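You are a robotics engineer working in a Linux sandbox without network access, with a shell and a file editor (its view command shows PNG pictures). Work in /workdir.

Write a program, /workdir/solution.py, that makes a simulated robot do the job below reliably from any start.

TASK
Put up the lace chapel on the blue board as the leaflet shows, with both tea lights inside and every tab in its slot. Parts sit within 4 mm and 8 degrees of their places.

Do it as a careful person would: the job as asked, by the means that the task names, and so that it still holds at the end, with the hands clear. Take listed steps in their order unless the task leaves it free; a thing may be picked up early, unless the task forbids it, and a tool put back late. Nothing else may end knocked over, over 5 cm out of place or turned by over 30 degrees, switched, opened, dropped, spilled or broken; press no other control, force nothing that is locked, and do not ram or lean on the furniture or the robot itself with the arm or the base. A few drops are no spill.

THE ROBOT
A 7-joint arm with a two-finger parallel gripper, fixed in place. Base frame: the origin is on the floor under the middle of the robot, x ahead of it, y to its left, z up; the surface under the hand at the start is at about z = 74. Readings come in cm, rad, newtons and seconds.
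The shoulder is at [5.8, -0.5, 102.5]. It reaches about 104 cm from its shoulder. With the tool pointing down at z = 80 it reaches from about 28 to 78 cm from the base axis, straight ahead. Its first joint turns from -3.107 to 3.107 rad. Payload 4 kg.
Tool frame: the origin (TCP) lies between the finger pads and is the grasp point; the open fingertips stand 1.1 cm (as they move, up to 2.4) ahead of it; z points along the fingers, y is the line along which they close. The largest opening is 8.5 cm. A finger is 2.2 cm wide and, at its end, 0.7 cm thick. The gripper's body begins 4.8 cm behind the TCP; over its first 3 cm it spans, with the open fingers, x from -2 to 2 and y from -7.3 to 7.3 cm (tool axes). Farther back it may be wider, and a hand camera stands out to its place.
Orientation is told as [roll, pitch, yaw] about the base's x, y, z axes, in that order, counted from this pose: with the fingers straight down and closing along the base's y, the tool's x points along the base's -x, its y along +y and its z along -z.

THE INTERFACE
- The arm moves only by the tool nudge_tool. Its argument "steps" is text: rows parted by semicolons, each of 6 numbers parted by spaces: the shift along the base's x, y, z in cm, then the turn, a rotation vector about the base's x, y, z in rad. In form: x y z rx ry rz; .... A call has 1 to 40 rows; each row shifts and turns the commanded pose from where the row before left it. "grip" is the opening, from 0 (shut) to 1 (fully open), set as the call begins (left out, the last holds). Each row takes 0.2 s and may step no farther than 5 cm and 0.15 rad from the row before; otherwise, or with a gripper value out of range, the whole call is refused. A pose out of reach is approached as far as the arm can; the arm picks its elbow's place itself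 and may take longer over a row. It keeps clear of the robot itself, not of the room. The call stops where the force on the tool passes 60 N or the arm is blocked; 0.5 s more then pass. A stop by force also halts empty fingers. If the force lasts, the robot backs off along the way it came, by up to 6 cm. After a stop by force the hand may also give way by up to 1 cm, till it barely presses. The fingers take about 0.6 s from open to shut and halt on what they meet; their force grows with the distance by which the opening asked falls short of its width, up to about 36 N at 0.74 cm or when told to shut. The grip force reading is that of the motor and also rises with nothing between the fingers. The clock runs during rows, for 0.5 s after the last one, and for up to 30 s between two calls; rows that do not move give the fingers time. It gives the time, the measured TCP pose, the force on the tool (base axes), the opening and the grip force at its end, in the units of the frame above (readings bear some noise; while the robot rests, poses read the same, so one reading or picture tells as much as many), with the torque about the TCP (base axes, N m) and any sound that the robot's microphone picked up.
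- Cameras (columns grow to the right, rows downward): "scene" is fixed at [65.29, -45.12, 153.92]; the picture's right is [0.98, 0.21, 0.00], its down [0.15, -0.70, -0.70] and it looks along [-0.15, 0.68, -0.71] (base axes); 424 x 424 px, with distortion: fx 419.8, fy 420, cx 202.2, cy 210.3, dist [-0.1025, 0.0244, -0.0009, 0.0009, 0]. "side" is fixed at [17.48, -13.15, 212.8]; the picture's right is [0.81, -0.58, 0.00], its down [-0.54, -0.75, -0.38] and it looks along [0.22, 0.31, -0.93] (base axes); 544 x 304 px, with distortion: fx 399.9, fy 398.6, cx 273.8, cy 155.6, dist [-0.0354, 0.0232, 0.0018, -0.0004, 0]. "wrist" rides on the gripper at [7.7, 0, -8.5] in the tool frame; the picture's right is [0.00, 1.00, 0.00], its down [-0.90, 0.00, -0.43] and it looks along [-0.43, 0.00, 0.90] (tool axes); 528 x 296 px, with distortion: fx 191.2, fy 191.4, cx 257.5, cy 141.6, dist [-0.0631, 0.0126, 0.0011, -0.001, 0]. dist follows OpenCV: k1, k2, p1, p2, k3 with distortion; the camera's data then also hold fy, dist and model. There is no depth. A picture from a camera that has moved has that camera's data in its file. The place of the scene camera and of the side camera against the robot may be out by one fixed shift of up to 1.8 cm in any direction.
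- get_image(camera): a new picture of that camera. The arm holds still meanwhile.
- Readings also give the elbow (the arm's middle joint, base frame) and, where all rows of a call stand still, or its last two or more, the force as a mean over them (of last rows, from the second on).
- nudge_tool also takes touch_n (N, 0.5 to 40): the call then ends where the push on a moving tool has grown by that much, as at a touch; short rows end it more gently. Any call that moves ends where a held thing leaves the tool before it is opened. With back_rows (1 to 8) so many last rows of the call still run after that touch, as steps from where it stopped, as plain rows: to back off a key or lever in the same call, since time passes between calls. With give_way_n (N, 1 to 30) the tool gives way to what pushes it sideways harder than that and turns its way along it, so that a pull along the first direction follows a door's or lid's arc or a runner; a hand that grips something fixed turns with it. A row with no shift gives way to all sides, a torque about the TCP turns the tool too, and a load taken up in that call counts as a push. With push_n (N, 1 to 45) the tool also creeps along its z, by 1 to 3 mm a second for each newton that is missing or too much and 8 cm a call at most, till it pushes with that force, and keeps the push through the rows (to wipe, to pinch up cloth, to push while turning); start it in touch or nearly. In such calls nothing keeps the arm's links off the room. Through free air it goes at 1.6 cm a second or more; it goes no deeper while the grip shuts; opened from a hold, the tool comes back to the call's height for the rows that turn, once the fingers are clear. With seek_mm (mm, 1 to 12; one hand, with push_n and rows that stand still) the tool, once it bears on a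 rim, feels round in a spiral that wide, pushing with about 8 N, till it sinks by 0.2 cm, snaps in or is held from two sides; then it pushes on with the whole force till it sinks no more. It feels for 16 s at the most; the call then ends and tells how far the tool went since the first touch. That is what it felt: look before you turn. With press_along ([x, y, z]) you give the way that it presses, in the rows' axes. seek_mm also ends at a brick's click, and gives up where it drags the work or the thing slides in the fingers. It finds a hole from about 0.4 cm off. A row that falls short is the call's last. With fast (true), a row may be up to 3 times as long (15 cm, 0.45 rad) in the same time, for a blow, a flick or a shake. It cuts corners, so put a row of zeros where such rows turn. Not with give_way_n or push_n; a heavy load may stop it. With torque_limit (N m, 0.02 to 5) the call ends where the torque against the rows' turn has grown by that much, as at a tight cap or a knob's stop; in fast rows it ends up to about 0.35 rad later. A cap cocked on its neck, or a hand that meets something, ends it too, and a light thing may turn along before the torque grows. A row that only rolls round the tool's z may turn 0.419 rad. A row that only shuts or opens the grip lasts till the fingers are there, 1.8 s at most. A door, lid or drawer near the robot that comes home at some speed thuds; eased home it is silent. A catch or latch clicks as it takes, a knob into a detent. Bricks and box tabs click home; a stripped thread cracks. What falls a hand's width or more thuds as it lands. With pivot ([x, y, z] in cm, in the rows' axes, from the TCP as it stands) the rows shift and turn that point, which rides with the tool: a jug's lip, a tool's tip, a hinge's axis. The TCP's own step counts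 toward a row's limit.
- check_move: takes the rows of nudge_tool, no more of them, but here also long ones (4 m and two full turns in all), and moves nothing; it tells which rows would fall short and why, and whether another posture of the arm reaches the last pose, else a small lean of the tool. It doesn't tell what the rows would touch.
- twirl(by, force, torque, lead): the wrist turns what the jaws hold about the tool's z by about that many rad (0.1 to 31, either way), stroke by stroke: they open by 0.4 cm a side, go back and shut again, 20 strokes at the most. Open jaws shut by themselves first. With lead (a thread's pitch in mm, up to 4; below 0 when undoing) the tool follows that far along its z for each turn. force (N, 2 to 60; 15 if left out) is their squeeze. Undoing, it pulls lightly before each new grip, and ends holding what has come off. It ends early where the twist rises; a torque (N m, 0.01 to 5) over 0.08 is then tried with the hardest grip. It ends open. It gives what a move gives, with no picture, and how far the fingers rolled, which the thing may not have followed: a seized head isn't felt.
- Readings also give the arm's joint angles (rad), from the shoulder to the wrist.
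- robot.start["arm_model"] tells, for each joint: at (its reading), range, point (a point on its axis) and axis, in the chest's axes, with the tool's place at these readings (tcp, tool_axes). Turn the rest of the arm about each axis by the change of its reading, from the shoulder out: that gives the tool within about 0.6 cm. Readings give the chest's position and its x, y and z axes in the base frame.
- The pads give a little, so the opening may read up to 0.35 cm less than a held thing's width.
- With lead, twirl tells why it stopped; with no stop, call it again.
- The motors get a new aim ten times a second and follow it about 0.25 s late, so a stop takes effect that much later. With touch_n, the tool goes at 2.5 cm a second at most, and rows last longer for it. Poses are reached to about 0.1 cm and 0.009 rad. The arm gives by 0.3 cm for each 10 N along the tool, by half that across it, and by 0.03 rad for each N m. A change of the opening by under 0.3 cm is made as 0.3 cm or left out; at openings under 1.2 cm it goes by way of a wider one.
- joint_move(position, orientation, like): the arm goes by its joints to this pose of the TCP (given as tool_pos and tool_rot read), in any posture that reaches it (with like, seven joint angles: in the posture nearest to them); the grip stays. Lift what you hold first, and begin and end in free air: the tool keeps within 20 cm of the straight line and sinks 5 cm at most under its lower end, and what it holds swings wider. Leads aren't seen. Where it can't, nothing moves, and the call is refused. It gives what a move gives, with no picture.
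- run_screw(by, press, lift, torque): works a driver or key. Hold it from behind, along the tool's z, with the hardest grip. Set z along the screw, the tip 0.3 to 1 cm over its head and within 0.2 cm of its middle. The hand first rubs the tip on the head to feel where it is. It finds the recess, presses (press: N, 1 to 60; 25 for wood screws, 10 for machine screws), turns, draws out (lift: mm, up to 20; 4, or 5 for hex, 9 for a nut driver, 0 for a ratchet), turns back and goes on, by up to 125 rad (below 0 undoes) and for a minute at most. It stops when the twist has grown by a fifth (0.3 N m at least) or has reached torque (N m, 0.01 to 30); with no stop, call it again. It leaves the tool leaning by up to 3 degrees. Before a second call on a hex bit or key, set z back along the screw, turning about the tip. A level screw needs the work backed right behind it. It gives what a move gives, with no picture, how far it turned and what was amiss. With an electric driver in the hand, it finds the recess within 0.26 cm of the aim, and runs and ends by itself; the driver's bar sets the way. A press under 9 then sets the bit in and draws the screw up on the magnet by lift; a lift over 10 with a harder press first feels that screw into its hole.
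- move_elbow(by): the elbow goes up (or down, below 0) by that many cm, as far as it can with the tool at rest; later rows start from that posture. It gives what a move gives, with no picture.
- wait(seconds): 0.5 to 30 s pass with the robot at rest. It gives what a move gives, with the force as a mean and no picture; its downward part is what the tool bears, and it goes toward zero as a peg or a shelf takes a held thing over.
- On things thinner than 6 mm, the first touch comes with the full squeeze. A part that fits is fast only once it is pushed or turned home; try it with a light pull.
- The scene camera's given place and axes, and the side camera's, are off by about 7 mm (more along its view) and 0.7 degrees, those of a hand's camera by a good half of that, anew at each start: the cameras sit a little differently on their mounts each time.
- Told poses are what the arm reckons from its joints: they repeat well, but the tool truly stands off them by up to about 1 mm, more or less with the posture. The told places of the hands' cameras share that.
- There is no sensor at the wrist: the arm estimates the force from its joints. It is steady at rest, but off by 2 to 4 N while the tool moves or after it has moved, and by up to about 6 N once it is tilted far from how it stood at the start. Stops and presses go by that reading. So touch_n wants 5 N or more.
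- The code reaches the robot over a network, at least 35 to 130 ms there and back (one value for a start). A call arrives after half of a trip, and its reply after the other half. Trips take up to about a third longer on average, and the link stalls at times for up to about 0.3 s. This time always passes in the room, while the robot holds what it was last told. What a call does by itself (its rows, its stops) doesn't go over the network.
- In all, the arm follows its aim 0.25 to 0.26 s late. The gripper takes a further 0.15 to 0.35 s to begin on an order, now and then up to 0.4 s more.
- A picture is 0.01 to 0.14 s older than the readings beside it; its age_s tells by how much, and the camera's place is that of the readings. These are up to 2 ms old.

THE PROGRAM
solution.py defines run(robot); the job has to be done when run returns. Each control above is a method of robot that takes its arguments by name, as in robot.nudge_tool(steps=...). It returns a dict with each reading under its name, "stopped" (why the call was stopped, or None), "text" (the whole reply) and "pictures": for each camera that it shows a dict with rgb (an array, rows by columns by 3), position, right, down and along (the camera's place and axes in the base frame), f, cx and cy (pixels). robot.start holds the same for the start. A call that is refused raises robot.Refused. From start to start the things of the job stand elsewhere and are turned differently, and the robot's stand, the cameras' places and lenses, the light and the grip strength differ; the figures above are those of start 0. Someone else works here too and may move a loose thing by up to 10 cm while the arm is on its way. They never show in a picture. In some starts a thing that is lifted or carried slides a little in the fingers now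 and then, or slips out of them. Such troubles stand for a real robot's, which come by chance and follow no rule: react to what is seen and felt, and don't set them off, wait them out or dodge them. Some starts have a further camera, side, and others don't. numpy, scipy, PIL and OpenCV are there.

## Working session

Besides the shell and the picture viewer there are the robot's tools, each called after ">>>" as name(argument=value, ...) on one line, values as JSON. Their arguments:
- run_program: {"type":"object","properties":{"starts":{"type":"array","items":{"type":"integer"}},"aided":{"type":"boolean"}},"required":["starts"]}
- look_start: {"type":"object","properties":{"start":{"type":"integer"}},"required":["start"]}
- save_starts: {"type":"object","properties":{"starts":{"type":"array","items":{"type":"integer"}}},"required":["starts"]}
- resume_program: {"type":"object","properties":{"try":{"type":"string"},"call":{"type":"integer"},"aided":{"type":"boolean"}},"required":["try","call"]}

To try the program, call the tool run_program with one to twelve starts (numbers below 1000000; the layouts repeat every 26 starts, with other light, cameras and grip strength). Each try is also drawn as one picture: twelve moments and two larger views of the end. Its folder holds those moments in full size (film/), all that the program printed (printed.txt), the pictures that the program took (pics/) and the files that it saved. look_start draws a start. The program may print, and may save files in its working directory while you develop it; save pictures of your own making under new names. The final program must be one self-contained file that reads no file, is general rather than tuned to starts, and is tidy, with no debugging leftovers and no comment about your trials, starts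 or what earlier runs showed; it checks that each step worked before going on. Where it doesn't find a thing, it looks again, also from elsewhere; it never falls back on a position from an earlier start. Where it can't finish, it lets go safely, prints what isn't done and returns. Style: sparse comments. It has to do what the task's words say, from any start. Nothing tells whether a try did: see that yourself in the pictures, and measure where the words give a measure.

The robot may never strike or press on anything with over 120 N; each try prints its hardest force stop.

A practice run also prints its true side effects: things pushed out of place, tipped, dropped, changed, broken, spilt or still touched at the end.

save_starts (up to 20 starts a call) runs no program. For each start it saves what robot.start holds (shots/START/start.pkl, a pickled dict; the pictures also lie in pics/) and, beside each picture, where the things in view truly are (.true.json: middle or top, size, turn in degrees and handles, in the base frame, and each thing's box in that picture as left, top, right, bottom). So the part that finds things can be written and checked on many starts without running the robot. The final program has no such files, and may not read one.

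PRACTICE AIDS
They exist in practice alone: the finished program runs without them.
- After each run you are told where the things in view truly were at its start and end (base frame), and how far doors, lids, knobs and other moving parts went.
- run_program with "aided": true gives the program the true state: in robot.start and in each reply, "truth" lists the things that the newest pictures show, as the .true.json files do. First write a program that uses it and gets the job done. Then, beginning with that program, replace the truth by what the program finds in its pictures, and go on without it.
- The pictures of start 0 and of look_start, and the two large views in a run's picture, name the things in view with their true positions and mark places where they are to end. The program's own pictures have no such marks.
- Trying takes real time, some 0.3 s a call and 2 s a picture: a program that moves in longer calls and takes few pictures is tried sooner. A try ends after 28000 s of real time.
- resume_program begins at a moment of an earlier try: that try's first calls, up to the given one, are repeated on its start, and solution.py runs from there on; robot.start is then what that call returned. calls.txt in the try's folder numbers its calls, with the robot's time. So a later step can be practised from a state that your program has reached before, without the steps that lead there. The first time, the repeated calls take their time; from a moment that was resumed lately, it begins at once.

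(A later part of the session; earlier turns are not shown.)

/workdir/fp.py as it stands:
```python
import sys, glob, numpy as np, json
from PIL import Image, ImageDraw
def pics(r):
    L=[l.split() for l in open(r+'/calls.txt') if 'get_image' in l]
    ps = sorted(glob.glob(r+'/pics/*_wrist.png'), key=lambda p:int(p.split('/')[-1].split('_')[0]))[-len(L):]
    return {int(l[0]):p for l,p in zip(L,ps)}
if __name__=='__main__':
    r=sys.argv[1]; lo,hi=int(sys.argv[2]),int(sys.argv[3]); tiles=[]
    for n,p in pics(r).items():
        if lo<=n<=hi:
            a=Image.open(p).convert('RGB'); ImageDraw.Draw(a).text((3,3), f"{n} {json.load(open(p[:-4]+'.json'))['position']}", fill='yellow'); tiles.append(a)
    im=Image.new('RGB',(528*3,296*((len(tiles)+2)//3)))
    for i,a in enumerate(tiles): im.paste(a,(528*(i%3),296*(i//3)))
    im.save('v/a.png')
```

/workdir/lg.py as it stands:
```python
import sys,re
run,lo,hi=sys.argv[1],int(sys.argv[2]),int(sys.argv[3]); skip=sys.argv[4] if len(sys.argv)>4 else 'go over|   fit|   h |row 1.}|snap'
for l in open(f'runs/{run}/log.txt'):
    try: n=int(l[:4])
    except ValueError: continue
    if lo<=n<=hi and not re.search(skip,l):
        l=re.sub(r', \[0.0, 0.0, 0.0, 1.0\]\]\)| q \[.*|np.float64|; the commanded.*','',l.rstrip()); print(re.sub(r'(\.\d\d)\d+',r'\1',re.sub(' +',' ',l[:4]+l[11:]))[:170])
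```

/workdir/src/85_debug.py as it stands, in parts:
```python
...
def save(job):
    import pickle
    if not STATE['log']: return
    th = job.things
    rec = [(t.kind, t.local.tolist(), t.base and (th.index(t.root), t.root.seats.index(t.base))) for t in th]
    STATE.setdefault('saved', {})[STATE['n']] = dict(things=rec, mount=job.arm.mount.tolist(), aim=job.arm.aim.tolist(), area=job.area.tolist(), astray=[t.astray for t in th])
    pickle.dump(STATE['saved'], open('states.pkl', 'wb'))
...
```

>>> run_program(starts=[568,569,570,571,572,573,574,575,576,577,578,579])

```text
start 568: the program ran to its end; ended at 875 s after 628 calls; force stops 0; side effects: none; picture: runs/048_start568/film.png
truly, at the start (base frame, cm): blue slotted board middle [47.7, -15.0, 75.1], turned -80.0 degrees; lace fence middle [31.9, 9.0, 76.8], turned -90.0 degrees; lace fence middle [35.7, 9.0, 76.8], turned -90.0 degrees; lace fence middle [39.5, 9.0, 76.8], turned -90.0 degrees; lace fence middle [43.3, 9.0, 76.8], turned -90.0 degrees; tall lace wall middle [47.2, 9.0, 81.1], turned -90.0 degrees; tall lace wall middle [51.0, 9.0, 81.1], turned -90.0 degrees; tall lace wall middle [54.8, 9.0, 81.1], turned -90.0 degrees; tall lace wall middle [58.6, 9.0, 81.1], turned -90.0 degrees; lace fir middle [35.9, -42.9, 79.2], turned -92.0 degrees; lace fir middle [39.7, -43.0, 79.2], turned -92.0 degrees; lace fir middle [43.5, -43.1, 79.2], turned -92.0 degrees; long lace wall middle [47.3, -43.3, 77.9], turned -92.0 degrees; long lace wall middle [51.1, -43.4, 77.9], turned -92.0 degrees; lace gable middle [54.9, -43.5, 79.9], turned -92.0 degrees; lace gable middle [58.7, -43.7, 79.9], turned -92.0 degrees
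truly, at the end (base frame, cm): blue slotted board middle [47.7, -14.9, 75.1], turned -80.0 degrees; lace fence middle [39.5, -4.2, 76.8], turned -80.0 degrees; lace fence middle [40.6, -10.5, 76.8], turned 100.0 degrees; lace fence middle [42.5, -21.5, 76.8], turned 100.0 degrees; lace fence middle [43.6, -27.9, 76.8], turned 100.0 degrees; tall lace wall middle [49.7, -10.4, 81.1], turned -170.0 degrees; tall lace wall middle [48.7, -5.1, 81.1], turned -170.0 degrees; tall lace wall middle [46.5, -8.2, 81.1], turned 100.0 degrees; tall lace wall middle [51.8, -7.3, 81.1], turned 100.0 degrees; lace fir middle [55.4, -27.2, 79.2], turned -80.0 degrees; lace fir middle [49.5, -28.2, 79.2], turned -80.0 degrees; lace fir middle [49.8, -1.0, 79.2], turned 100.0 degrees; long lace wall middle [47.5, -18.9, 77.9], turned -80.0 degrees; long lace wall middle [54.6, -17.6, 77.9], turned -80.0 degrees; lace gable middle [52.0, -23.7, 79.9], turned 10.0 degrees; lace gable middle [50.1, -12.9, 79.9], turned 10.0 degrees
The chapel is up.

start 569: the program ran to its end; ended at 811 s after 618 calls; force stops 0; side effects: none; picture: runs/048_start569/film.png
truly, at the start (base frame, cm): blue slotted board middle [45.0, 36.4, 75.1], turned -154.0 degrees; lace fence middle [19.7, 39.5, 76.8], turned -45.0 degrees; lace fence middle [22.4, 42.2, 76.8], turned -45.0 degrees; lace fence middle [25.1, 44.9, 76.8], turned -45.0 degrees; lace fence middle [27.8, 47.6, 76.8], turned -45.0 degrees; tall lace wall middle [30.6, 50.4, 81.1], turned -45.0 degrees; tall lace wall middle [33.3, 53.1, 81.1], turned -45.0 degrees; tall lace wall middle [35.9, 55.7, 81.1], turned -45.0 degrees; tall lace wall middle [38.6, 58.4, 81.1], turned -45.0 degrees; lace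 fir middle [56.4, 7.2, 79.2], turned -44.0 degrees; lace fir middle [59.1, 9.9, 79.2], turned -44.0 degrees; lace fir middle [61.8, 12.6, 79.2], turned -44.0 degrees; long lace wall middle [64.4, 15.3, 77.9], turned -44.0 degrees; long lace wall middle [67.1, 18.0, 77.9], turned -44.0 degrees; lace gable middle [69.7, 20.7, 79.9], turned -44.0 degrees; lace gable middle [72.4, 23.4, 79.9], turned -44.0 degrees
truly, at the end (base frame, cm): blue slotted board middle [45.0, 36.4, 75.1], turned -155.0 degrees; lace fence middle [53.1, 47.1, 76.8], turned -155.0 degrees; lace fence middle [37.3, 39.6, 76.8], turned -155.0 degrees; lace fence middle [31.5, 36.8, 76.8], turned -155.0 degrees; lace fence middle [47.4, 44.4, 76.8], turned -155.0 degrees; tall lace wall middle [50.0, 35.6, 81.1], turned -65.0 degrees; tall lace wall middle [54.7, 37.9, 81.1], turned -65.0 degrees; tall lace wall middle [51.2, 39.2, 81.1], turned -154.0 degrees; tall lace wall middle [53.5, 34.3, 81.1], turned -154.0 degrees; lace fir middle [59.0, 38.1, 79.2], turned 25.0 degrees; lace fir middle [35.2, 25.6, 79.2], turned 25.0 degrees; lace fir middle [32.6, 31.0, 79.2], turned 25.0 degrees; long lace wall middle [41.1, 35.4, 77.9], turned 25.0 degrees; long lace wall middle [44.2, 28.9, 77.9], turned 25.0 degrees; lace gable middle [47.6, 34.5, 79.9], turned 115.0 degrees; lace gable middle [37.7, 29.9, 79.9], turned -65.0 degrees
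The chapel is up.

start 570: the program ran to its end; ended at 914 s after 619 calls; force stops 0; side effects: none; picture: runs/048_start570/film.png
truly, at the start (base frame, cm): blue slotted board middle [46.0, -10.3, 75.1], turned -6.0 degrees; lace fence middle [28.1, 10.5, 76.8], turned -95.0 degrees; lace fence middle [31.9, 10.2, 76.8], turned -95.0 degrees; lace fence middle [35.7, 9.9, 76.8], turned -95.0 degrees; lace fence middle [39.5, 9.6, 76.8], turned -95.0 degrees; tall lace wall middle [43.4, 9.3, 81.1], turned -95.0 degrees; tall lace wall middle [47.2, 9.0, 81.1], turned -95.0 degrees; tall lace wall middle [51.0, 8.7, 81.1], turned -95.0 degrees; tall lace wall middle [54.8, 8.4, 81.1], turned -95.0 degrees; lace fir middle [42.2, -36.1, 79.2], turned -98.0 degrees; lace fir middle [46.0, -36.6, 79.2], turned -98.0 degrees; lace fir middle [49.8, -37.2, 79.2], turned -98.0 degrees; long lace wall middle [53.5, -37.7, 77.9], turned -98.0 degrees; long lace wall middle [57.3, -38.2, 77.9], turned -98.0 degrees; lace gable middle [61.0, -38.8, 79.9], turned -98.0 degrees; lace gable middle [64.8, -39.3, 79.9], turned -98.0 degrees
truly, at the end (base frame, cm): blue slotted board middle [46.0, -10.3, 75.1], turned -6.0 degrees; lace fence middle [39.9, -15.9, 76.8], turned 174.0 degrees; lace fence middle [50.9, -17.0, 76.8], turned 174.0 degrees; lace fence middle [57.3, -17.7, 76.8], turned 174.0 degrees; lace fence middle [33.5, -15.2, 76.8], turned 174.0 degrees; tall lace wall middle [42.2, -7.1, 81.1], turned 84.0 degrees; tall lace wall middle [36.8, -6.5, 81.1], turned 85.0 degrees; tall lace wall middle [39.8, -4.2, 81.1], turned 174.0 degrees; tall lace wall middle [39.2, -9.5, 81.1], turned 174.0 degrees; lace fir middle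 [33.2, -4.5, 79.2], turned 174.0 degrees; lace fir middle [60.0, -6.2, 79.2], turned -6.0 degrees; lace fir middle [59.3, -12.1, 79.2], turned -6.0 degrees; long lace wall middle [49.8, -11.5, 77.9], turned -6.0 degrees; long lace wall middle [50.6, -4.3, 77.9], turned -6.0 degrees; lace gable middle [55.7, -8.4, 79.9], turned -96.0 degrees; lace gable middle [44.7, -7.3, 79.9], turned 84.0 degrees
The chapel is up.

start 571: the program ran to its end; ended at 956 s after 639 calls; force stops 0; side effects: none; picture: runs/048_start571/film.png
truly, at the start (base frame, cm): blue slotted board middle [60.0, 23.2, 75.1], turned -125.0 degrees; lace fence middle [35.1, 29.7, 76.8], turned -45.0 degrees; lace fence middle [37.8, 32.4, 76.8], turned -45.0 degrees; lace fence middle [40.5, 35.0, 76.8], turned -45.0 degrees; lace fence middle [43.2, 37.7, 76.8], turned -45.0 degrees; tall lace wall middle [46.0, 40.5, 81.1], turned -45.0 degrees; tall lace wall middle [48.7, 43.2, 81.1], turned -45.0 degrees; tall lace wall middle [51.4, 45.8, 81.1], turned -45.0 degrees; tall lace wall middle [54.1, 48.5, 81.1], turned -45.0 degrees; lace fir middle [67.2, -6.2, 79.2], turned -44.0 degrees; lace fir middle [69.8, -3.4, 79.2], turned -44.0 degrees; lace fir middle [72.5, -0.7, 79.2], turned -44.0 degrees; long lace wall middle [75.1, 2.0, 77.9], turned -44.0 degrees; long lace wall middle [77.7, 4.8, 77.9], turned -44.0 degrees; lace gable middle [80.4, 7.5, 79.9], turned -44.0 degrees; lace gable middle [83.0, 10.3, 79.9], turned -44.0 degrees
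truly, at the end (base frame, cm): blue slotted board middle [60.0, 23.1, 75.1], turned -125.0 degrees; lace fence middle [58.1, 31.3, 76.8], turned 55.0 degrees; lace fence middle [61.7, 36.5, 76.8], turned -125.0 degrees; lace fence middle [48.0, 16.8, 76.8], turned -125.0 degrees; lace fence middle [51.6, 22.1, 76.8], turned -125.0 degrees; tall lace wall middle [68.3, 25.6, 81.1], turned -125.0 degrees; tall lace wall middle [64.5, 24.9, 81.1], turned 146.0 degrees; tall lace wall middle [63.9, 28.6, 81.1], turned -125.0 degrees; tall lace wall middle [67.6, 29.4, 81.1], turned 145.0 degrees; lace fir middle [71.3, 31.6, 79.2], turned -125.0 degrees; lace fir middle [51.9, 12.4, 79.2], turned 56.0 degrees; lace fir middle [56.9, 9.0, 79.2], turned 55.0 degrees; long lace wall middle [63.0, 16.3, 77.9], turned 55.0 degrees; long lace wall middle [57.1, 20.4, 77.9], turned 55.0 degrees; lace gable middle [63.1, 22.9, 79.9], turned -35.0 degrees; lace gable middle [56.9, 13.9, 79.9], turned 145.0 degrees
The chapel is up.

start 572: the program ran to its end; ended at 848 s after 616 calls; force stops 0; side effects: none; picture: runs/048_start572/film.png
truly, at the start (base frame, cm): blue slotted board middle [55.3, 22.1, 75.1], turned -136.0 degrees; lace fence middle [28.5, 31.1, 76.8], turned -41.0 degrees; lace fence middle [31.0, 34.0, 76.8], turned -41.0 degrees; lace fence middle [33.4, 36.9, 76.8], turned -41.0 degrees; lace fence middle [35.9, 39.7, 76.8], turned -41.0 degrees; tall lace wall middle [38.5, 42.7, 81.1], turned -41.0 degrees; tall lace wall middle [41.0, 45.6, 81.1], turned -41.0 degrees; tall lace wall middle [43.5, 48.4, 81.1], turned -41.0 degrees; tall lace wall middle [46.0, 51.3, 81.1], turned -41.0 degrees; lace fir middle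 [69.6, -2.6, 79.2], turned -20.0 degrees; lace fir middle [70.9, 1.0, 79.2], turned -20.0 degrees; lace fir middle [72.2, 4.5, 79.2], turned -20.0 degrees; long lace wall middle [73.5, 8.1, 77.9], turned -20.0 degrees; long lace wall middle [74.7, 11.7, 77.9], turned -20.0 degrees; lace gable middle [76.0, 15.3, 79.9], turned -20.0 degrees; lace gable middle [77.3, 18.9, 79.9], turned -20.0 degrees
truly, at the end (base frame, cm): blue slotted board middle [55.4, 22.1, 75.1], turned -136.0 degrees; lace fence middle [42.5, 18.2, 76.8], turned -136.0 degrees; lace fence middle [59.7, 34.9, 76.8], turned -136.0 degrees; lace fence middle [47.1, 22.6, 76.8], turned -136.0 degrees; lace fence middle [55.1, 30.5, 76.8], turned -136.0 degrees; tall lace wall middle [60.4, 26.7, 81.1], turned -136.0 degrees; tall lace wall middle [64.2, 26.7, 81.1], turned 134.0 degrees; tall lace wall middle [64.1, 22.9, 81.1], turned -136.0 degrees; tall lace wall middle [60.3, 22.9, 81.1], turned 134.0 degrees; lace fir middle [68.1, 28.2, 79.2], turned 44.0 degrees; lace fir middle [49.6, 8.8, 79.2], turned 44.0 degrees; lace fir middle [45.5, 13.1, 79.2], turned 44.0 degrees; long lace wall middle [57.1, 14.7, 77.9], turned 44.0 degrees; long lace wall middle [52.1, 20.0, 77.9], turned 44.0 degrees; lace gable middle [50.7, 13.5, 79.9], turned -46.0 degrees; lace gable middle [58.5, 21.2, 79.9], turned -46.0 degrees
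The chapel is up.

start 573: the program ran to its end; ended at 886 s after 596 calls; force stops 0; side effects: none; picture: runs/048_start573/film.png
truly, at the start (base frame, cm): blue slotted board middle [48.0, -20.2, 75.1], turned -105.0 degrees; lace fence middle [35.5, 3.4, 76.8], turned -90.0 degrees; lace fence middle [39.3, 3.4, 76.8], turned -90.0 degrees; lace fence middle [43.1, 3.4, 76.8], turned -90.0 degrees; lace fence middle [46.9, 3.4, 76.8], turned -90.0 degrees; tall lace wall middle [50.8, 3.4, 81.1], turned -90.0 degrees; tall lace wall middle [54.6, 3.5, 81.1], turned -90.0 degrees; tall lace wall middle [58.4, 3.5, 81.1], turned -90.0 degrees; tall lace wall middle [62.2, 3.5, 81.1], turned -90.0 degrees; lace fir middle [28.3, -48.5, 79.2], turned -87.0 degrees; lace fir middle [32.1, -48.2, 79.2], turned -87.0 degrees; lace fir middle [35.8, -48.0, 79.2], turned -87.0 degrees; long lace wall middle [39.6, -47.8, 77.9], turned -87.0 degrees; long lace wall middle [43.4, -47.6, 77.9], turned -87.0 degrees; lace gable middle [47.2, -47.4, 79.9], turned -87.0 degrees; lace gable middle [51.0, -47.2, 79.9], turned -87.0 degrees
truly, at the end (base frame, cm): blue slotted board middle [48.0, -20.2, 75.1], turned -105.0 degrees; lace fence middle [45.0, -7.0, 76.8], turned -105.0 degrees; lace fence middle [43.4, -13.2, 76.8], turned 75.0 degrees; lace fence middle [40.5, -24.0, 76.8], turned 75.0 degrees; lace fence middle [38.9, -30.3, 76.8], turned 75.0 degrees; tall lace wall middle [51.7, -16.9, 81.1], turned 165.0 degrees; tall lace wall middle [49.8, -13.7, 81.1], turned 75.0 degrees; tall lace wall middle [53.1, -11.7, 81.1], turned 165.0 degrees; tall lace wall middle [54.9, -15.0, 81.1], turned 75.0 degrees; lace fir middle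 [49.9, -34.5, 79.2], turned -105.0 degrees; lace fir middle [44.1, -33.0, 79.2], turned -105.0 degrees; lace fir middle [55.7, -8.4, 79.2], turned 75.0 degrees; long lace wall middle [46.2, -23.8, 77.9], turned -105.0 degrees; long lace wall middle [53.2, -25.6, 77.9], turned -105.0 degrees; lace gable middle [48.4, -30.0, 79.9], turned -15.0 degrees; lace gable middle [51.1, -19.3, 79.9], turned -15.0 degrees
The chapel is up.

start 574: the program ran to its end; ended at 855 s after 614 calls; force stops 0; side effects: none; picture: runs/048_start574/film.png
truly, at the start (base frame, cm): blue slotted board middle [61.3, 10.5, 75.1], turned -123.0 degrees; lace fence middle [30.3, 21.8, 76.8], turned -45.0 degrees; lace fence middle [33.0, 24.5, 76.8], turned -45.0 degrees; lace fence middle [35.7, 27.2, 76.8], turned -45.0 degrees; lace fence middle [38.4, 29.9, 76.8], turned -45.0 degrees; tall lace wall middle [41.2, 32.7, 81.1], turned -45.0 degrees; tall lace wall middle [43.9, 35.4, 81.1], turned -45.0 degrees; tall lace wall middle [46.5, 38.1, 81.1], turned -45.0 degrees; tall lace wall middle [49.2, 40.7, 81.1], turned -45.0 degrees; lace fir middle [65.6, -16.3, 79.2], turned -50.0 degrees; lace fir middle [68.5, -13.8, 79.2], turned -50.0 degrees; lace fir middle [71.4, -11.4, 79.2], turned -50.0 degrees; long lace wall middle [74.3, -8.9, 77.9], turned -50.0 degrees; long lace wall middle [77.2, -6.5, 77.9], turned -50.0 degrees; lace gable middle [80.1, -4.0, 79.9], turned -50.0 degrees; lace gable middle [83.0, -1.6, 79.9], turned -50.0 degrees
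truly, at the end (base frame, cm): blue slotted board middle [61.1, 10.6, 75.1], turned -123.0 degrees; lace fence middle [59.0, 18.6, 76.8], turned -123.0 degrees; lace fence middle [62.4, 24.0, 76.8], turned 57.0 degrees; lace fence middle [52.9, 9.3, 76.8], turned 57.0 degrees; lace fence middle [49.4, 3.9, 76.8], turned 57.0 degrees; tall lace wall middle [65.7, 12.5, 81.1], turned -33.0 degrees; tall lace wall middle [68.7, 17.0, 81.1], turned -33.0 degrees; tall lace wall middle [69.4, 13.3, 81.1], turned 57.0 degrees; tall lace wall middle [65.0, 16.2, 81.1], turned 57.0 degrees; lace fir middle [58.5, -3.6, 79.2], turned 57.0 degrees; lace fir middle [72.2, 19.4, 79.2], turned 57.0 degrees; lace fir middle [53.4, -0.4, 79.2], turned 57.0 degrees; long lace wall middle [58.3, 7.7, 77.9], turned 57.0 degrees; long lace wall middle [64.4, 3.8, 77.9], turned 57.0 degrees; lace gable middle [58.4, 1.2, 79.9], turned -33.0 degrees; lace gable middle [64.3, 10.4, 79.9], turned -33.0 degrees
The chapel is up.

start 575: the program ran to its end; ended at 844 s after 628 calls; force stops 0; side effects: none; picture: runs/048_start575/film.png
truly, at the start (base frame, cm): blue slotted board middle [49.2, 28.7, 75.1], turned -65.0 degrees; lace fence middle [24.2, 39.3, 76.8], turned -45.0 degrees; lace fence middle [26.9, 42.0, 76.8], turned -45.0 degrees; lace fence middle [29.6, 44.7, 76.8], turned -45.0 degrees; lace fence middle [32.3, 47.4, 76.8], turned -45.0 degrees; tall lace wall middle [35.1, 50.1, 81.1], turned -45.0 degrees; tall lace wall middle [37.8, 52.8, 81.1], turned -45.0 degrees; tall lace wall middle [40.5, 55.5, 81.1], turned -45.0 degrees; tall lace wall middle [43.2, 58.2, 81.1], turned -45.0 degrees; lace fir middle [61.8, 4.4, 79.2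], turned -48.0 degrees; lace fir middle [64.6, 7.0, 79.2], turned -48.0 degrees; lace fir middle [67.4, 9.5, 79.2], turned -48.0 degrees; long lace wall middle [70.2, 12.1, 77.9], turned -48.0 degrees; long lace wall middle [73.0, 14.7, 77.9], turned -48.0 degrees; lace gable middle [75.9, 17.2, 79.9], turned -48.0 degrees; lace gable middle [78.7, 19.8, 79.9], turned -48.0 degrees
truly, at the end (base frame, cm): blue slotted board middle [49.1, 28.8, 75.1], turned -65.0 degrees; lace fence middle [38.5, 37.1, 76.8], turned -65.0 degrees; lace fence middle [41.2, 31.3, 76.8], turned 115.0 degrees; lace fence middle [48.5, 15.3, 76.8], turned 115.0 degrees; lace fence middle [45.8, 21.2, 76.8], turned -65.0 degrees; tall lace wall middle [49.9, 33.6, 81.1], turned -156.0 degrees; tall lace wall middle [47.7, 38.6, 81.1], turned -156.0 degrees; tall lace wall middle [46.5, 35.0, 81.1], turned -65.0 degrees; tall lace wall middle [51.2, 37.2, 81.1], turned -65.0 degrees; lace fir middle [47.6, 42.9, 79.2], turned 115.0 degrees; lace fir middle [54.3, 16.4, 79.2], turned -65.0 degrees; lace fir middle [59.7, 18.9, 79.2], turned -65.0 degrees; long lace wall middle [50.0, 25.0, 77.9], turned 115.0 degrees; long lace wall middle [56.6, 27.9, 77.9], turned 115.0 degrees; lace gable middle [55.6, 21.4, 79.9], turned 25.0 degrees; lace gable middle [51.0, 31.4, 79.9], turned 25.0 degrees
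The chapel is up.

start 576: the program ran to its end; ended at 3507 s after 1424 calls; force stops 0; side effects: none; picture: runs/048_start576/film.png
truly, at the start (base frame, cm): blue slotted board middle [49.7, -22.7, 75.1], turned 177.0 degrees; lace fence middle [32.1, -5.9, 76.8], turned -83.0 degrees; lace fence middle [35.9, -5.5, 76.8], turned -83.0 degrees; lace fence middle [39.7, -5.0, 76.8], turned -83.0 degrees; lace fence middle [43.4, -4.5, 76.8], turned -83.0 degrees; tall lace wall middle [47.3, -4.0, 81.1], turned -83.0 degrees; tall lace wall middle [51.1, -3.5, 81.1], turned -83.0 degrees; tall lace wall middle [54.9, -3.1, 81.1], turned -83.0 degrees; tall lace wall middle [58.6, -2.6, 81.1], turned -83.0 degrees; lace fir middle [35.6, -58.9, 79.2], turned -70.0 degrees; lace fir middle [39.2, -57.6, 79.2], turned -70.0 degrees; lace fir middle [42.7, -56.3, 79.2], turned -70.0 degrees; long lace wall middle [46.3, -55.0, 77.9], turned -70.0 degrees; long lace wall middle [49.9, -53.6, 77.9], turned -70.0 degrees; lace gable middle [53.4, -52.3, 79.9], turned -70.0 degrees; lace gable middle [57.0, -51.0, 79.9], turned -70.0 degrees
truly, at the end (base frame, cm): blue slotted board middle [49.7, -22.7, 75.1], turned 177.0 degrees; lace fence middle [32.1, -5.9, 76.8], turned -83.0 degrees; lace fence middle [35.9, -5.5, 76.8], turned -83.0 degrees; lace fence middle [39.7, -5.0, 76.8], turned -83.0 degrees; lace fence middle [43.4, -4.5, 76.8], turned -83.0 degrees; tall lace wall middle [47.3, -4.0, 81.1], turned -83.0 degrees; tall lace wall middle [51.1, -3.5, 81.1], turned -83.0 degrees; tall lace wall middle [54.9, -3.1, 81.1], turned -83.0 degrees; tall lace wall middle [58.6, -2.6, 81.1], turned -83.0 degrees; lace fir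 middle [35.4, -59.0, 79.2], turned -70.0 degrees; lace fir middle [38.9, -57.7, 79.2], turned -70.0 degrees; lace fir middle [42.5, -56.3, 79.2], turned -70.0 degrees; long lace wall middle [47.4, -33.0, 75.2], turned -3.0 degrees; long lace wall middle [45.8, -21.7, 77.9], turned -3.0 degrees; lace gable middle [40.2, -25.0, 79.9], turned -93.0 degrees; lace gable middle [51.1, -25.5, 79.9], turned -93.0 degrees
Stopped: the hand cannot get the long wall to its place
Not in place: 1 x long wall, 4 x tall wall, 1 x spire, 1 x roof, 4 x fence, 3 x fir

start 577: the program ran to its end; ended at 954 s after 643 calls; force stops 0; side effects: none; picture: runs/048_start577/film.png
truly, at the start (base frame, cm): blue slotted board middle [47.4, 28.0, 75.1], turned -40.0 degrees; lace fence middle [18.6, 31.8, 76.8], turned -47.0 degrees; lace fence middle [21.4, 34.4, 76.8], turned -47.0 degrees; lace fence middle [24.2, 37.0, 76.8], turned -47.0 degrees; lace fence middle [26.9, 39.6, 76.8], turned -47.0 degrees; tall lace wall middle [29.8, 42.3, 81.1], turned -47.0 degrees; tall lace wall middle [32.6, 44.9, 81.1], turned -47.0 degrees; tall lace wall middle [35.3, 47.5, 81.1], turned -47.0 degrees; tall lace wall middle [38.1, 50.1, 81.1], turned -47.0 degrees; lace fir middle [60.0, -4.7, 79.2], turned -33.0 degrees; lace fir middle [62.1, -1.5, 79.2], turned -33.0 degrees; lace fir middle [64.2, 1.7, 79.2], turned -33.0 degrees; long lace wall middle [66.2, 4.8, 77.9], turned -33.0 degrees; long lace wall middle [68.3, 8.0, 77.9], turned -33.0 degrees; lace gable middle [70.4, 11.2, 79.9], turned -33.0 degrees; lace gable middle [72.5, 14.4, 79.9], turned -33.0 degrees
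truly, at the end (base frame, cm): blue slotted board middle [47.4, 28.0, 75.1], turned -40.0 degrees; lace fence middle [34.2, 31.1, 76.8], turned -40.0 degrees; lace fence middle [47.6, 19.6, 76.8], turned 139.0 degrees; lace fence middle [52.5, 15.5, 76.8], turned 140.0 degrees; lace fence middle [39.1, 26.9, 76.8], turned 139.0 degrees; tall lace wall middle [46.1, 32.8, 81.1], turned -130.0 degrees; tall lace wall middle [42.3, 32.5, 81.1], turned 140.0 degrees; tall lace wall middle [42.0, 36.3, 81.1], turned -131.0 degrees; tall lace wall middle [45.7, 36.6, 81.1], turned 139.0 degrees; lace fir middle [57.2, 19.0, 79.2], turned -40.0 degrees; lace fir middle [61.2, 23.5, 79.2], turned -40.0 degrees; lace fir middle [40.1, 40.1, 79.2], turned 139.0 degrees; long lace wall middle [49.8, 24.9, 77.9], turned -40.0 degrees; long lace wall middle [54.5, 30.4, 77.9], turned -40.0 degrees; lace gable middle [56.3, 24.0, 79.9], turned 49.0 degrees; lace gable middle [47.9, 31.1, 79.9], turned 50.0 degrees
The chapel is up.

start 578: the program ran to its end; ended at 1140 s after 808 calls; force stops 0; side effects: none; picture: runs/048_start578/film.png
truly, at the start (base frame, cm): blue slotted board middle [45.5, 25.8, 75.1], turned 134.0 degrees; lace fence middle [22.3, 36.8, 76.8], turned -45.0 degrees; lace fence middle [25.0, 39.5, 76.8], turned -45.0 degrees; lace fence middle [27.7, 42.2, 76.8], turned -45.0 degrees; lace fence middle [30.4, 44.9, 76.8], turned -45.0 degrees; tall lace wall middle [33.1, 47.7, 81.1], turned -45.0 degrees; tall lace wall middle [35.8, 50.3, 81.1], turned -45.0 degrees; tall lace wall middle [38.5, 53.0, 81.1], turned -45.0 degrees; tall lace wall middle [41.2, 55.7, 81.1], turned -45.0 degrees; lace fir middle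 [61.7, 4.4, 79.2], turned -38.0 degrees; lace fir middle [64.0, 7.4, 79.2], turned -38.0 degrees; lace fir middle [66.4, 10.4, 79.2], turned -38.0 degrees; long lace wall middle [68.7, 13.4, 77.9], turned -38.0 degrees; long lace wall middle [71.0, 16.4, 77.9], turned -38.0 degrees; lace gable middle [73.4, 19.4, 79.9], turned -38.0 degrees; lace gable middle [75.7, 22.4, 79.9], turned -38.0 degrees
truly, at the end (base frame, cm): blue slotted board middle [45.4, 25.7, 75.1], turned 134.0 degrees; lace fence middle [58.2, 21.4, 76.8], turned 134.0 degrees; lace fence middle [53.7, 26.0, 76.8], turned -46.0 degrees; lace fence middle [45.9, 34.0, 76.8], turned 134.0 degrees; lace fence middle [41.5, 38.6, 76.8], turned -46.0 degrees; tall lace wall middle [46.2, 20.9, 81.1], turned -136.0 degrees; tall lace wall middle [50.0, 20.8, 81.1], turned 134.0 degrees; tall lace wall middle [46.1, 17.0, 81.1], turned 134.0 degrees; tall lace wall middle [50.0, 17.0, 81.1], turned -136.0 degrees; lace fir middle [32.1, 31.5, 79.2], turned 134.0 degrees; lace fir middle [51.5, 13.0, 79.2], turned -46.0 degrees; lace fir middle [36.4, 35.7, 79.2], turned 134.0 degrees; long lace wall middle [38.0, 24.1, 77.9], turned -46.0 degrees; long lace wall middle [43.2, 29.1, 77.9], turned -46.0 degrees; lace gable middle [36.8, 30.5, 79.9], turned 44.0 degrees; lace gable middle [44.4, 22.6, 79.9], turned 44.0 degrees
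The chapel is up.

start 579: the program ran to its end; ended at 914 s after 679 calls; force stops 0; side effects: none; picture: runs/048_start579/film.png
truly, at the start (base frame, cm): blue slotted board middle [45.7, 26.4, 75.1], turned -40.0 degrees; lace fence middle [18.8, 32.9, 76.8], turned -45.0 degrees; lace fence middle [21.4, 35.6, 76.8], turned -45.0 degrees; lace fence middle [24.1, 38.3, 76.8], turned -45.0 degrees; lace fence middle [26.8, 41.0, 76.8], turned -45.0 degrees; tall lace wall middle [29.5, 43.8, 81.1], turned -45.0 degrees; tall lace wall middle [32.2, 46.5, 81.1], turned -45.0 degrees; tall lace wall middle [34.9, 49.2, 81.1], turned -45.0 degrees; tall lace wall middle [37.5, 51.9, 81.1], turned -45.0 degrees; lace fir middle [58.0, 2.8, 79.2], turned -53.0 degrees; lace fir middle [61.1, 5.1, 79.2], turned -53.0 degrees; lace fir middle [64.1, 7.4, 79.2], turned -53.0 degrees; long lace wall middle [67.2, 9.6, 77.9], turned -53.0 degrees; long lace wall middle [70.2, 11.9, 77.9], turned -53.0 degrees; lace gable middle [73.3, 14.2, 79.9], turned -53.0 degrees; lace gable middle [76.3, 16.4, 79.9], turned -53.0 degrees
truly, at the end (base frame, cm): blue slotted board middle [45.7, 26.5, 75.1], turned -39.0 degrees; lace fence middle [32.5, 29.3, 76.8], turned -39.0 degrees; lace fence middle [37.4, 25.3, 76.8], turned 141.0 degrees; lace fence middle [51.0, 14.1, 76.8], turned 141.0 degrees; lace fence middle [46.1, 18.2, 76.8], turned 141.0 degrees; tall lace wall middle [44.3, 31.3, 81.1], turned -129.0 degrees; tall lace wall middle [40.5, 31.0, 81.1], turned 141.0 degrees; tall lace wall middle [43.9, 35.1, 81.1], turned 141.0 degrees; tall lace wall middle [40.1, 34.7, 81.1], turned -130.0 degrees; lace fir middle [55.8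, 17.6, 79.2], turned -39.0 degrees; lace fir middle [59.5, 22.3, 79.2], turned -39.0 degrees; long lace wall middle [48.3, 23.4, 77.9], turned -39.0 degrees; long lace wall middle [52.8, 29.0, 77.9], turned -39.0 degrees; lace gable middle [54.8, 22.8, 79.9], turned 51.0 degrees; lace gable middle [46.3, 29.7, 79.9], turned 51.0 degrees; lace roof middle [50.4, 26.3, 83.8], turned -39.0 degrees
The chapel is up.
```

```bash
cd /workdir; cp -r src src_bak8; python3 rs.py '048_*' | cut -c1-200 | head -150; grep presence runs/048_start579/log.txt; ls runs/048_start576/pics | wc -l
```

```text
# 048_start568
# 048_start569
# 048_start570
339 roof: !350 part left tool! [370 ro 1.87 0° z0.0]
# 048_start571
50 tea light: !55 tea light was moved!
190 long wall: !199 part left tool! [218 lo 1.80 0° z0.6]
# 048_start572
# 048_start573
# 048_start574
# 048_start575
# 048_start576
185 long wall: !194 part left tool! [213 lo 1.65 64° z0.0] R74:pinch6.6>deck PUSH [240 lo 1.58 64° z-0.0] R76:pinch6.6>deck PUSH [266 lo 1.61 66° z-0.0] R80:pinch6.6>deck PUSH [291 lo 1.71 66° z-0.0] 
# 048_start577
441 fence: !451 part left tool! [470 fe 1.52 0° z0.3] R0:face>board g0.24 t1 [515 fe 1.63 0° z0.7]
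# 048_start578
518 fir: !528 part left tool! [547 fi 1.46 0° z1.7] R0:face>board g0.23 t19 [729 fi 1.72 0° z0.6]
758 fir: !772 part left tool! [791 fi 1.67 0° z0.6]
# 048_start579
314 tall wall: t5
 676  910.7 presence fence 0.62 1297
 676  910.7 presence fence 0.74 1344
 676  910.7 presence fence 0.65 1030
 676  910.7 presence fence 0.75 1332
 676  910.7 presence fir 0.48 1847
 676  910.7 presence fir 0.09 1423
 676  910.7 presence fir 0.05 1176
836
```

```bash
cd /workdir && python3 lg.py 048_start576 185 1430 | grep -E 'FOUND|RESCUE|PUSH|slid |TROUBLE|gripped|SET|==' | cut -c1-170 | head -70; cat > m576.py <<'E'
from fp import *
P=pics('runs/048_start576'); ns=sorted(P)
sel=[n for n in ns if 195<=n<=213]+[n for n in ns if 222<=n<=240][:4]
im=Image.new('RGB',(1584,296*4))
for i,n in enumerate(sel):
    a=Image.open(P[n]).convert('RGB'); ImageDraw.Draw(a).text((3,3),str(n),fill='yellow'); im.paste(a,(528*(i%3),296*(i//3)))
im.save('v/a.png')
E
rm -f v/a.png; python3 m576.py
```

```text
 185 == long wall [ 46.15 -55.01 110.45] to [3.9 6.4 0. ] grasp [3. 0. 5.1] lean 4 cost 2.5
 192 gripped 0.24 [ 0.00 0.01 -0.04 -0.00 0.00 -0.00] [-0.8 0.1 1.4]
 194 TROUBLE the part left the tool [ 42.41 -28.69 -3.13] 94.03
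 213 FOUND 1.65 ('long wall', [[0.99, 0.02, 0.05, 47.03], [-0.05, 0.44, 0.89, -35.27], [-0.00, -0.89, 0.44, 74.00]
 213 RESCUE cost 74.1 = pick 55.7 (own 11.5) put 0.1 then 18.3 w (6.6, 8.0) at [2.9 1.7 3.3] dir [-0.16 -0.99 -0. ] to deck board
 213 PUSH 14.45 True [-0.23 -4.49 0. 0. 0. 0. ] [ 0. 0. -1.]
 223 slid [-0.02 -0.05 -0.09 -0. -0. 0.01] [-1. 0.9 0.4]
 240 FOUND 1.58 ('long wall', [[-0.99, -0.02, 0.05, 47.05], [0.05, -0.44, 0.89, -35.27], [-0.00, 0.89, 0.44, 73.95]
 240 RESCUE cost 76.4 = pick 58.1 (own 11.5) put 0.1 then 18.3 w (6.6, 8.0) at [2.9 1.7 3.3] dir [-0.16 -0.99 -0. ] to deck board
 240 PUSH 14.56 True [-0.2 -4.5 0. 0. 0. 0. ] [-0.15 0.26 -0.96]
 249 slid [-0.07 -0. -0.02 0. -0. 0. ] [-0.1 0.7 1.1]
 266 FOUND 1.61 ('long wall', [[0.99, 0.02, 0.05, 47.00], [-0.05, 0.41, 0.91, -35.78], [-0.00, -0.91, 0.41, 73.99]
 266 RESCUE cost 79.8 = pick 61.5 (own 11.5) put 0.1 then 18.3 w (6.6, 8.0) at [2.9 1.7 3.3] dir [-0.16 -0.99 -0. ] to deck board
 266 PUSH 14.28 True [-0.25 -4.49 0. 0. 0. 0. ] [ 0. 0. -1.]
 274 slid [ 0.01 -0.05 0.29 0. -0. 0. ] [-0.8 -0.2 -0.7]
 291 FOUND 1.71 ('long wall', [[0.99, 0.01, 0.05, 47.04], [-0.05, 0.40, 0.91, -35.82], [-0.00, -0.91, 0.40, 73.95]
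 291 RESCUE cost 76.0 = pick 54.3 (own 10.8) put 0.7 then 21.0 w (6.6, 8.0) at [ 1.3 -1.7 3.3] dir [-0.16 0.99 -0. ] to deck wide rack
 291 PUSH 16.28 True [ 4.98 -5.61 0. 0. 0. 0. ] [ 0. 0. -1.]
 299 slid [-0.07 0.05 0.1 0. 0. -0. ] [-0.7 -0.3 0.6]
 316 FOUND 1.70 ('long wall', [[-0.99, -0.01, 0.05, 47.04], [0.05, -0.40, 0.91, -35.84], [0.00, 0.91, 0.40, 73.95]
 316 RESCUE cost 78.5 = pick 60.1 (own 11.5) put 0.1 then 18.3 w (6.6, 8.0) at [2.9 1.7 3.3] dir [-0.16 -0.99 -0. ] to deck board
 316 PUSH 14.96 True [-0.24 -4.49 0. 0. 0. 0. ] [ 0. 0. -1.]
 325 slid [-0.03 -0.08 0.24 -0. 0. -0. ] [-1.1 0.9 -0.5]
 342 FOUND 1.69 ('long wall', [[-0.99, -0.01, 0.05, 47.02], [0.05, -0.41, 0.91, -35.82], [0.00, 0.91, 0.41, 73.99]
 342 RESCUE cost 71.7 = pick 53.4 (own 11.5) put 0.1 then 18.3 w (6.6, 8.0) at [2.9 1.7 3.3] dir [-0.16 -0.99 -0. ] to deck board
 342 PUSH 15.19 True [-0.2 -4.5 0. 0. 0. 0. ] [ 0.3 0. -0.96]
 353 slid [ 0.02 -0.02 -0.13 -0. -0. 0. ] [-0.3 0.6 -1. ]
 370 FOUND 1.73 ('long wall', [[0.99, 0.02, 0.04, 47.04], [-0.05, 0.40, 0.91, -35.84], [0.00, -0.91, 0.40, 73.89]
 370 RESCUE cost 78.5 = pick 60.1 (own 11.5) put 0.1 then 18.3 w (6.6, 8.0) at [2.9 1.7 3.3] dir [-0.16 -0.99 -0. ] to deck board
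 370 PUSH 15.25 True [-0.24 -4.49 0. 0. 0. 0. ] [-0. 0.56 -0.83]
 380 slid [-0.02 -0.1 -0.16 -0. 0. -0. ] [-1.9 1.3 1.1]
 397 FOUND 1.67 ('long wall', [[0.99, 0.02, 0.04, 47.04], [-0.05, 0.40, 0.91, -35.84], [0.00, -0.91, 0.40, 73.97]
 397 RESCUE cost 78.5 = pick 60.1 (own 11.5) put 0.1 then 18.3 w (6.6, 8.0) at [2.9 1.7 3.3] dir [-0.16 -0.99 -0. ] to deck board
 397 PUSH 15.72 True [-0.24 -4.49 0. 0. 0. 0. ] [ 0. 0. -1.]
 406 slid [-0.01 0.07 0.16 -0. 0. -0. ] [-0.5 1. 1.1]
 423 FOUND 1.71 ('long wall', [[0.99, 0.02, 0.05, 47.04], [-0.05, 0.40, 0.91, -35.85], [-0.00, -0.91, 0.41, 74.01]
 423 RESCUE cost 75.9 = pick 57.5 (own 11.5) put 0.1 then 18.3 w (6.6, 8.0) at [2.9 1.7 3.3] dir [-0.16 -0.99 -0. ] to deck board
 423 PUSH 16.32 True [ 5.02 -5.57 0. 0. 0. 0. ] [ 0. 0. -1.]
 432 slid [-0.04 0.06 -0.14 0. 0. -0. ] [-1.5 0.2 0.4]
 449 FOUND 1.75 ('long wall', [[-0.99, -0.02, 0.05, 47.05], [0.05, -0.40, 0.91, -35.86], [0.00, 0.91, 0.40, 74.05]
 449 RESCUE cost 77.5 = pick 59.1 (own 11.5) put 0.1 then 18.3 w (6.6, 8.0) at [2.9 1.7 3.3] dir [-0.16 -0.99 -0. ] to deck board
 449 PUSH 16.55 True [ 5.02 -5.57 0. 0. 0. 0. ] [ 0. 0. -1.]
 458 slid [-0.05 0.02 0.17 -0. 0. -0. ] [-0.3 0.3 -1.2]
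 475 FOUND 1.72 ('long wall', [[-0.99, -0.02, 0.05, 47.15], [0.05, -0.40, 0.91, -35.94], [0.00, 0.91, 0.40, 74.01]
 475 RESCUE cost 77.0 = pick 58.6 (own 11.5) put 0.1 then 18.3 w (6.6, 8.0) at [2.9 1.7 3.3] dir [-0.16 -0.99 -0. ] to deck board
 475 PUSH 16.71 True [ 5.01 -5.58 0. 0. 0. 0. ] [ 0. 0. -1.]
 484 slid [-0.05 0.05 0.17 0. 0. -0. ] [-0.8 0.1 0.7]
 501 FOUND 1.67 ('long wall', [[-0.99, -0.02, 0.04, 47.15], [0.05, -0.39, 0.91, -35.94], [-0.0, 0.91, 0.4, 74.01]
 501 RESCUE cost 77.4 = pick 59.0 (own 11.5) put 0.1 then 18.3 w (6.6, 8.0) at [2.9 1.7 3.3] dir [-0.16 -0.99 -0. ] to deck board
 501 PUSH 16.74 True [-0.13 -2.5 0. -0. -0. 0.94] [ 0. 0. -1.]
 509 slid [ 0.07 0.01 0.15 -0. 0. 0. ] [-1. 0.4 -0.4]
 526 FOUND 1.68 ('long wall', [[-0.99, -0.02, 0.04, 47.19], [0.05, -0.39, 0.91, -35.96], [-0.00, 0.91, 0.39, 74.03]
 526 RESCUE cost 76.9 = pick 57.9 (own 10.8) put 0.7 then 18.3 w (6.6, 8.0) at [1.3 1.7 3.3] dir [-0.16 -0.99 -0. ] to deck board
 526 PUSH 16.86 True [-3.36 -3. 0. 0. 0. 0. ] [ 0. 0. -1.]
 534 slid [ 0.04 -0.04 0.12 -0. 0. -0. ] [ 0.9 0.8 -0.5]
 551 FOUND 1.71 ('long wall', [[-0.99, -0.02, 0.05, 47.19], [0.05, -0.39, 0.91, -35.98], [0.00, 0.91, 0.39, 74.02]
 551 RESCUE cost 77.4 = pick 59.1 (own 11.5) put 0.1 then 18.3 w (6.6, 8.0) at [2.9 1.7 3.3] dir [-0.16 -0.99 -0. ] to deck board
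 551 PUSH 14.42 True [ 3. -3.35 0. 0. 0. 0. ] [ 0. 0. -1.]
 559 slid [-0.04 0.03 0.22 0. 0. -0. ] [-0.7 0.1 0.9]
 576 FOUND 1.72 ('long wall', [[-0.99, -0.02, 0.04, 47.25], [0.05, -0.39, 0.91, -35.98], [-0.00, 0.91, 0.39, 74.01]
 576 RESCUE cost 77.1 = pick 58.0 (own 10.8) put 0.7 then 18.3 w (6.6, 8.0) at [1.3 1.7 3.3] dir [-0.16 -0.99 -0. ] to deck board
 576 PUSH 14.47 True [ 3. -3.36 0. 0. 0. 0. ] [ 0. 0. -1.]
 585 slid [-0.05 -0.03 -0.07 -0. 0. 0. ] [ 0.4 -0.1 0.4]
 602 FOUND 1.74 ('long wall', [[-0.99, -0.02, 0.05, 47.18], [0.05, -0.40, 0.91, -35.99], [0.00, 0.91, 0.40, 73.98]
 602 RESCUE cost 77.2 = pick 58.8 (own 11.5) put 0.1 then 18.3 w (6.6, 8.0) at [2.9 1.7 3.3] dir [-0.16 -0.99 -0. ] to deck board
 602 PUSH 14.70 True [ 3. -3.35 0. 0. 0. 0. ] [ 0. 0. -1.]
 611 slid [-0.04 -0.02 0.15 0. -0. -0.01] [1. 0.9 1.1]
 628 FOUND 1.73 ('long wall', [[-0.99, -0.02, 0.05, 47.23], [0.05, -0.4, 0.91, -36.00], [-0.00, 0.91, 0.40, 73.99]
 628 RESCUE cost 77.3 = pick 59.0 (own 11.5) put 0.1 then 18.3 w (6.6, 8.0) at [2.9 1.7 3.3] dir [-0.16 -0.99 -0. ] to deck board
 628 PUSH 14.85 True [ 3. -3.35 0. 0. 0. 0. ] [ 0. 0. -1.]
```

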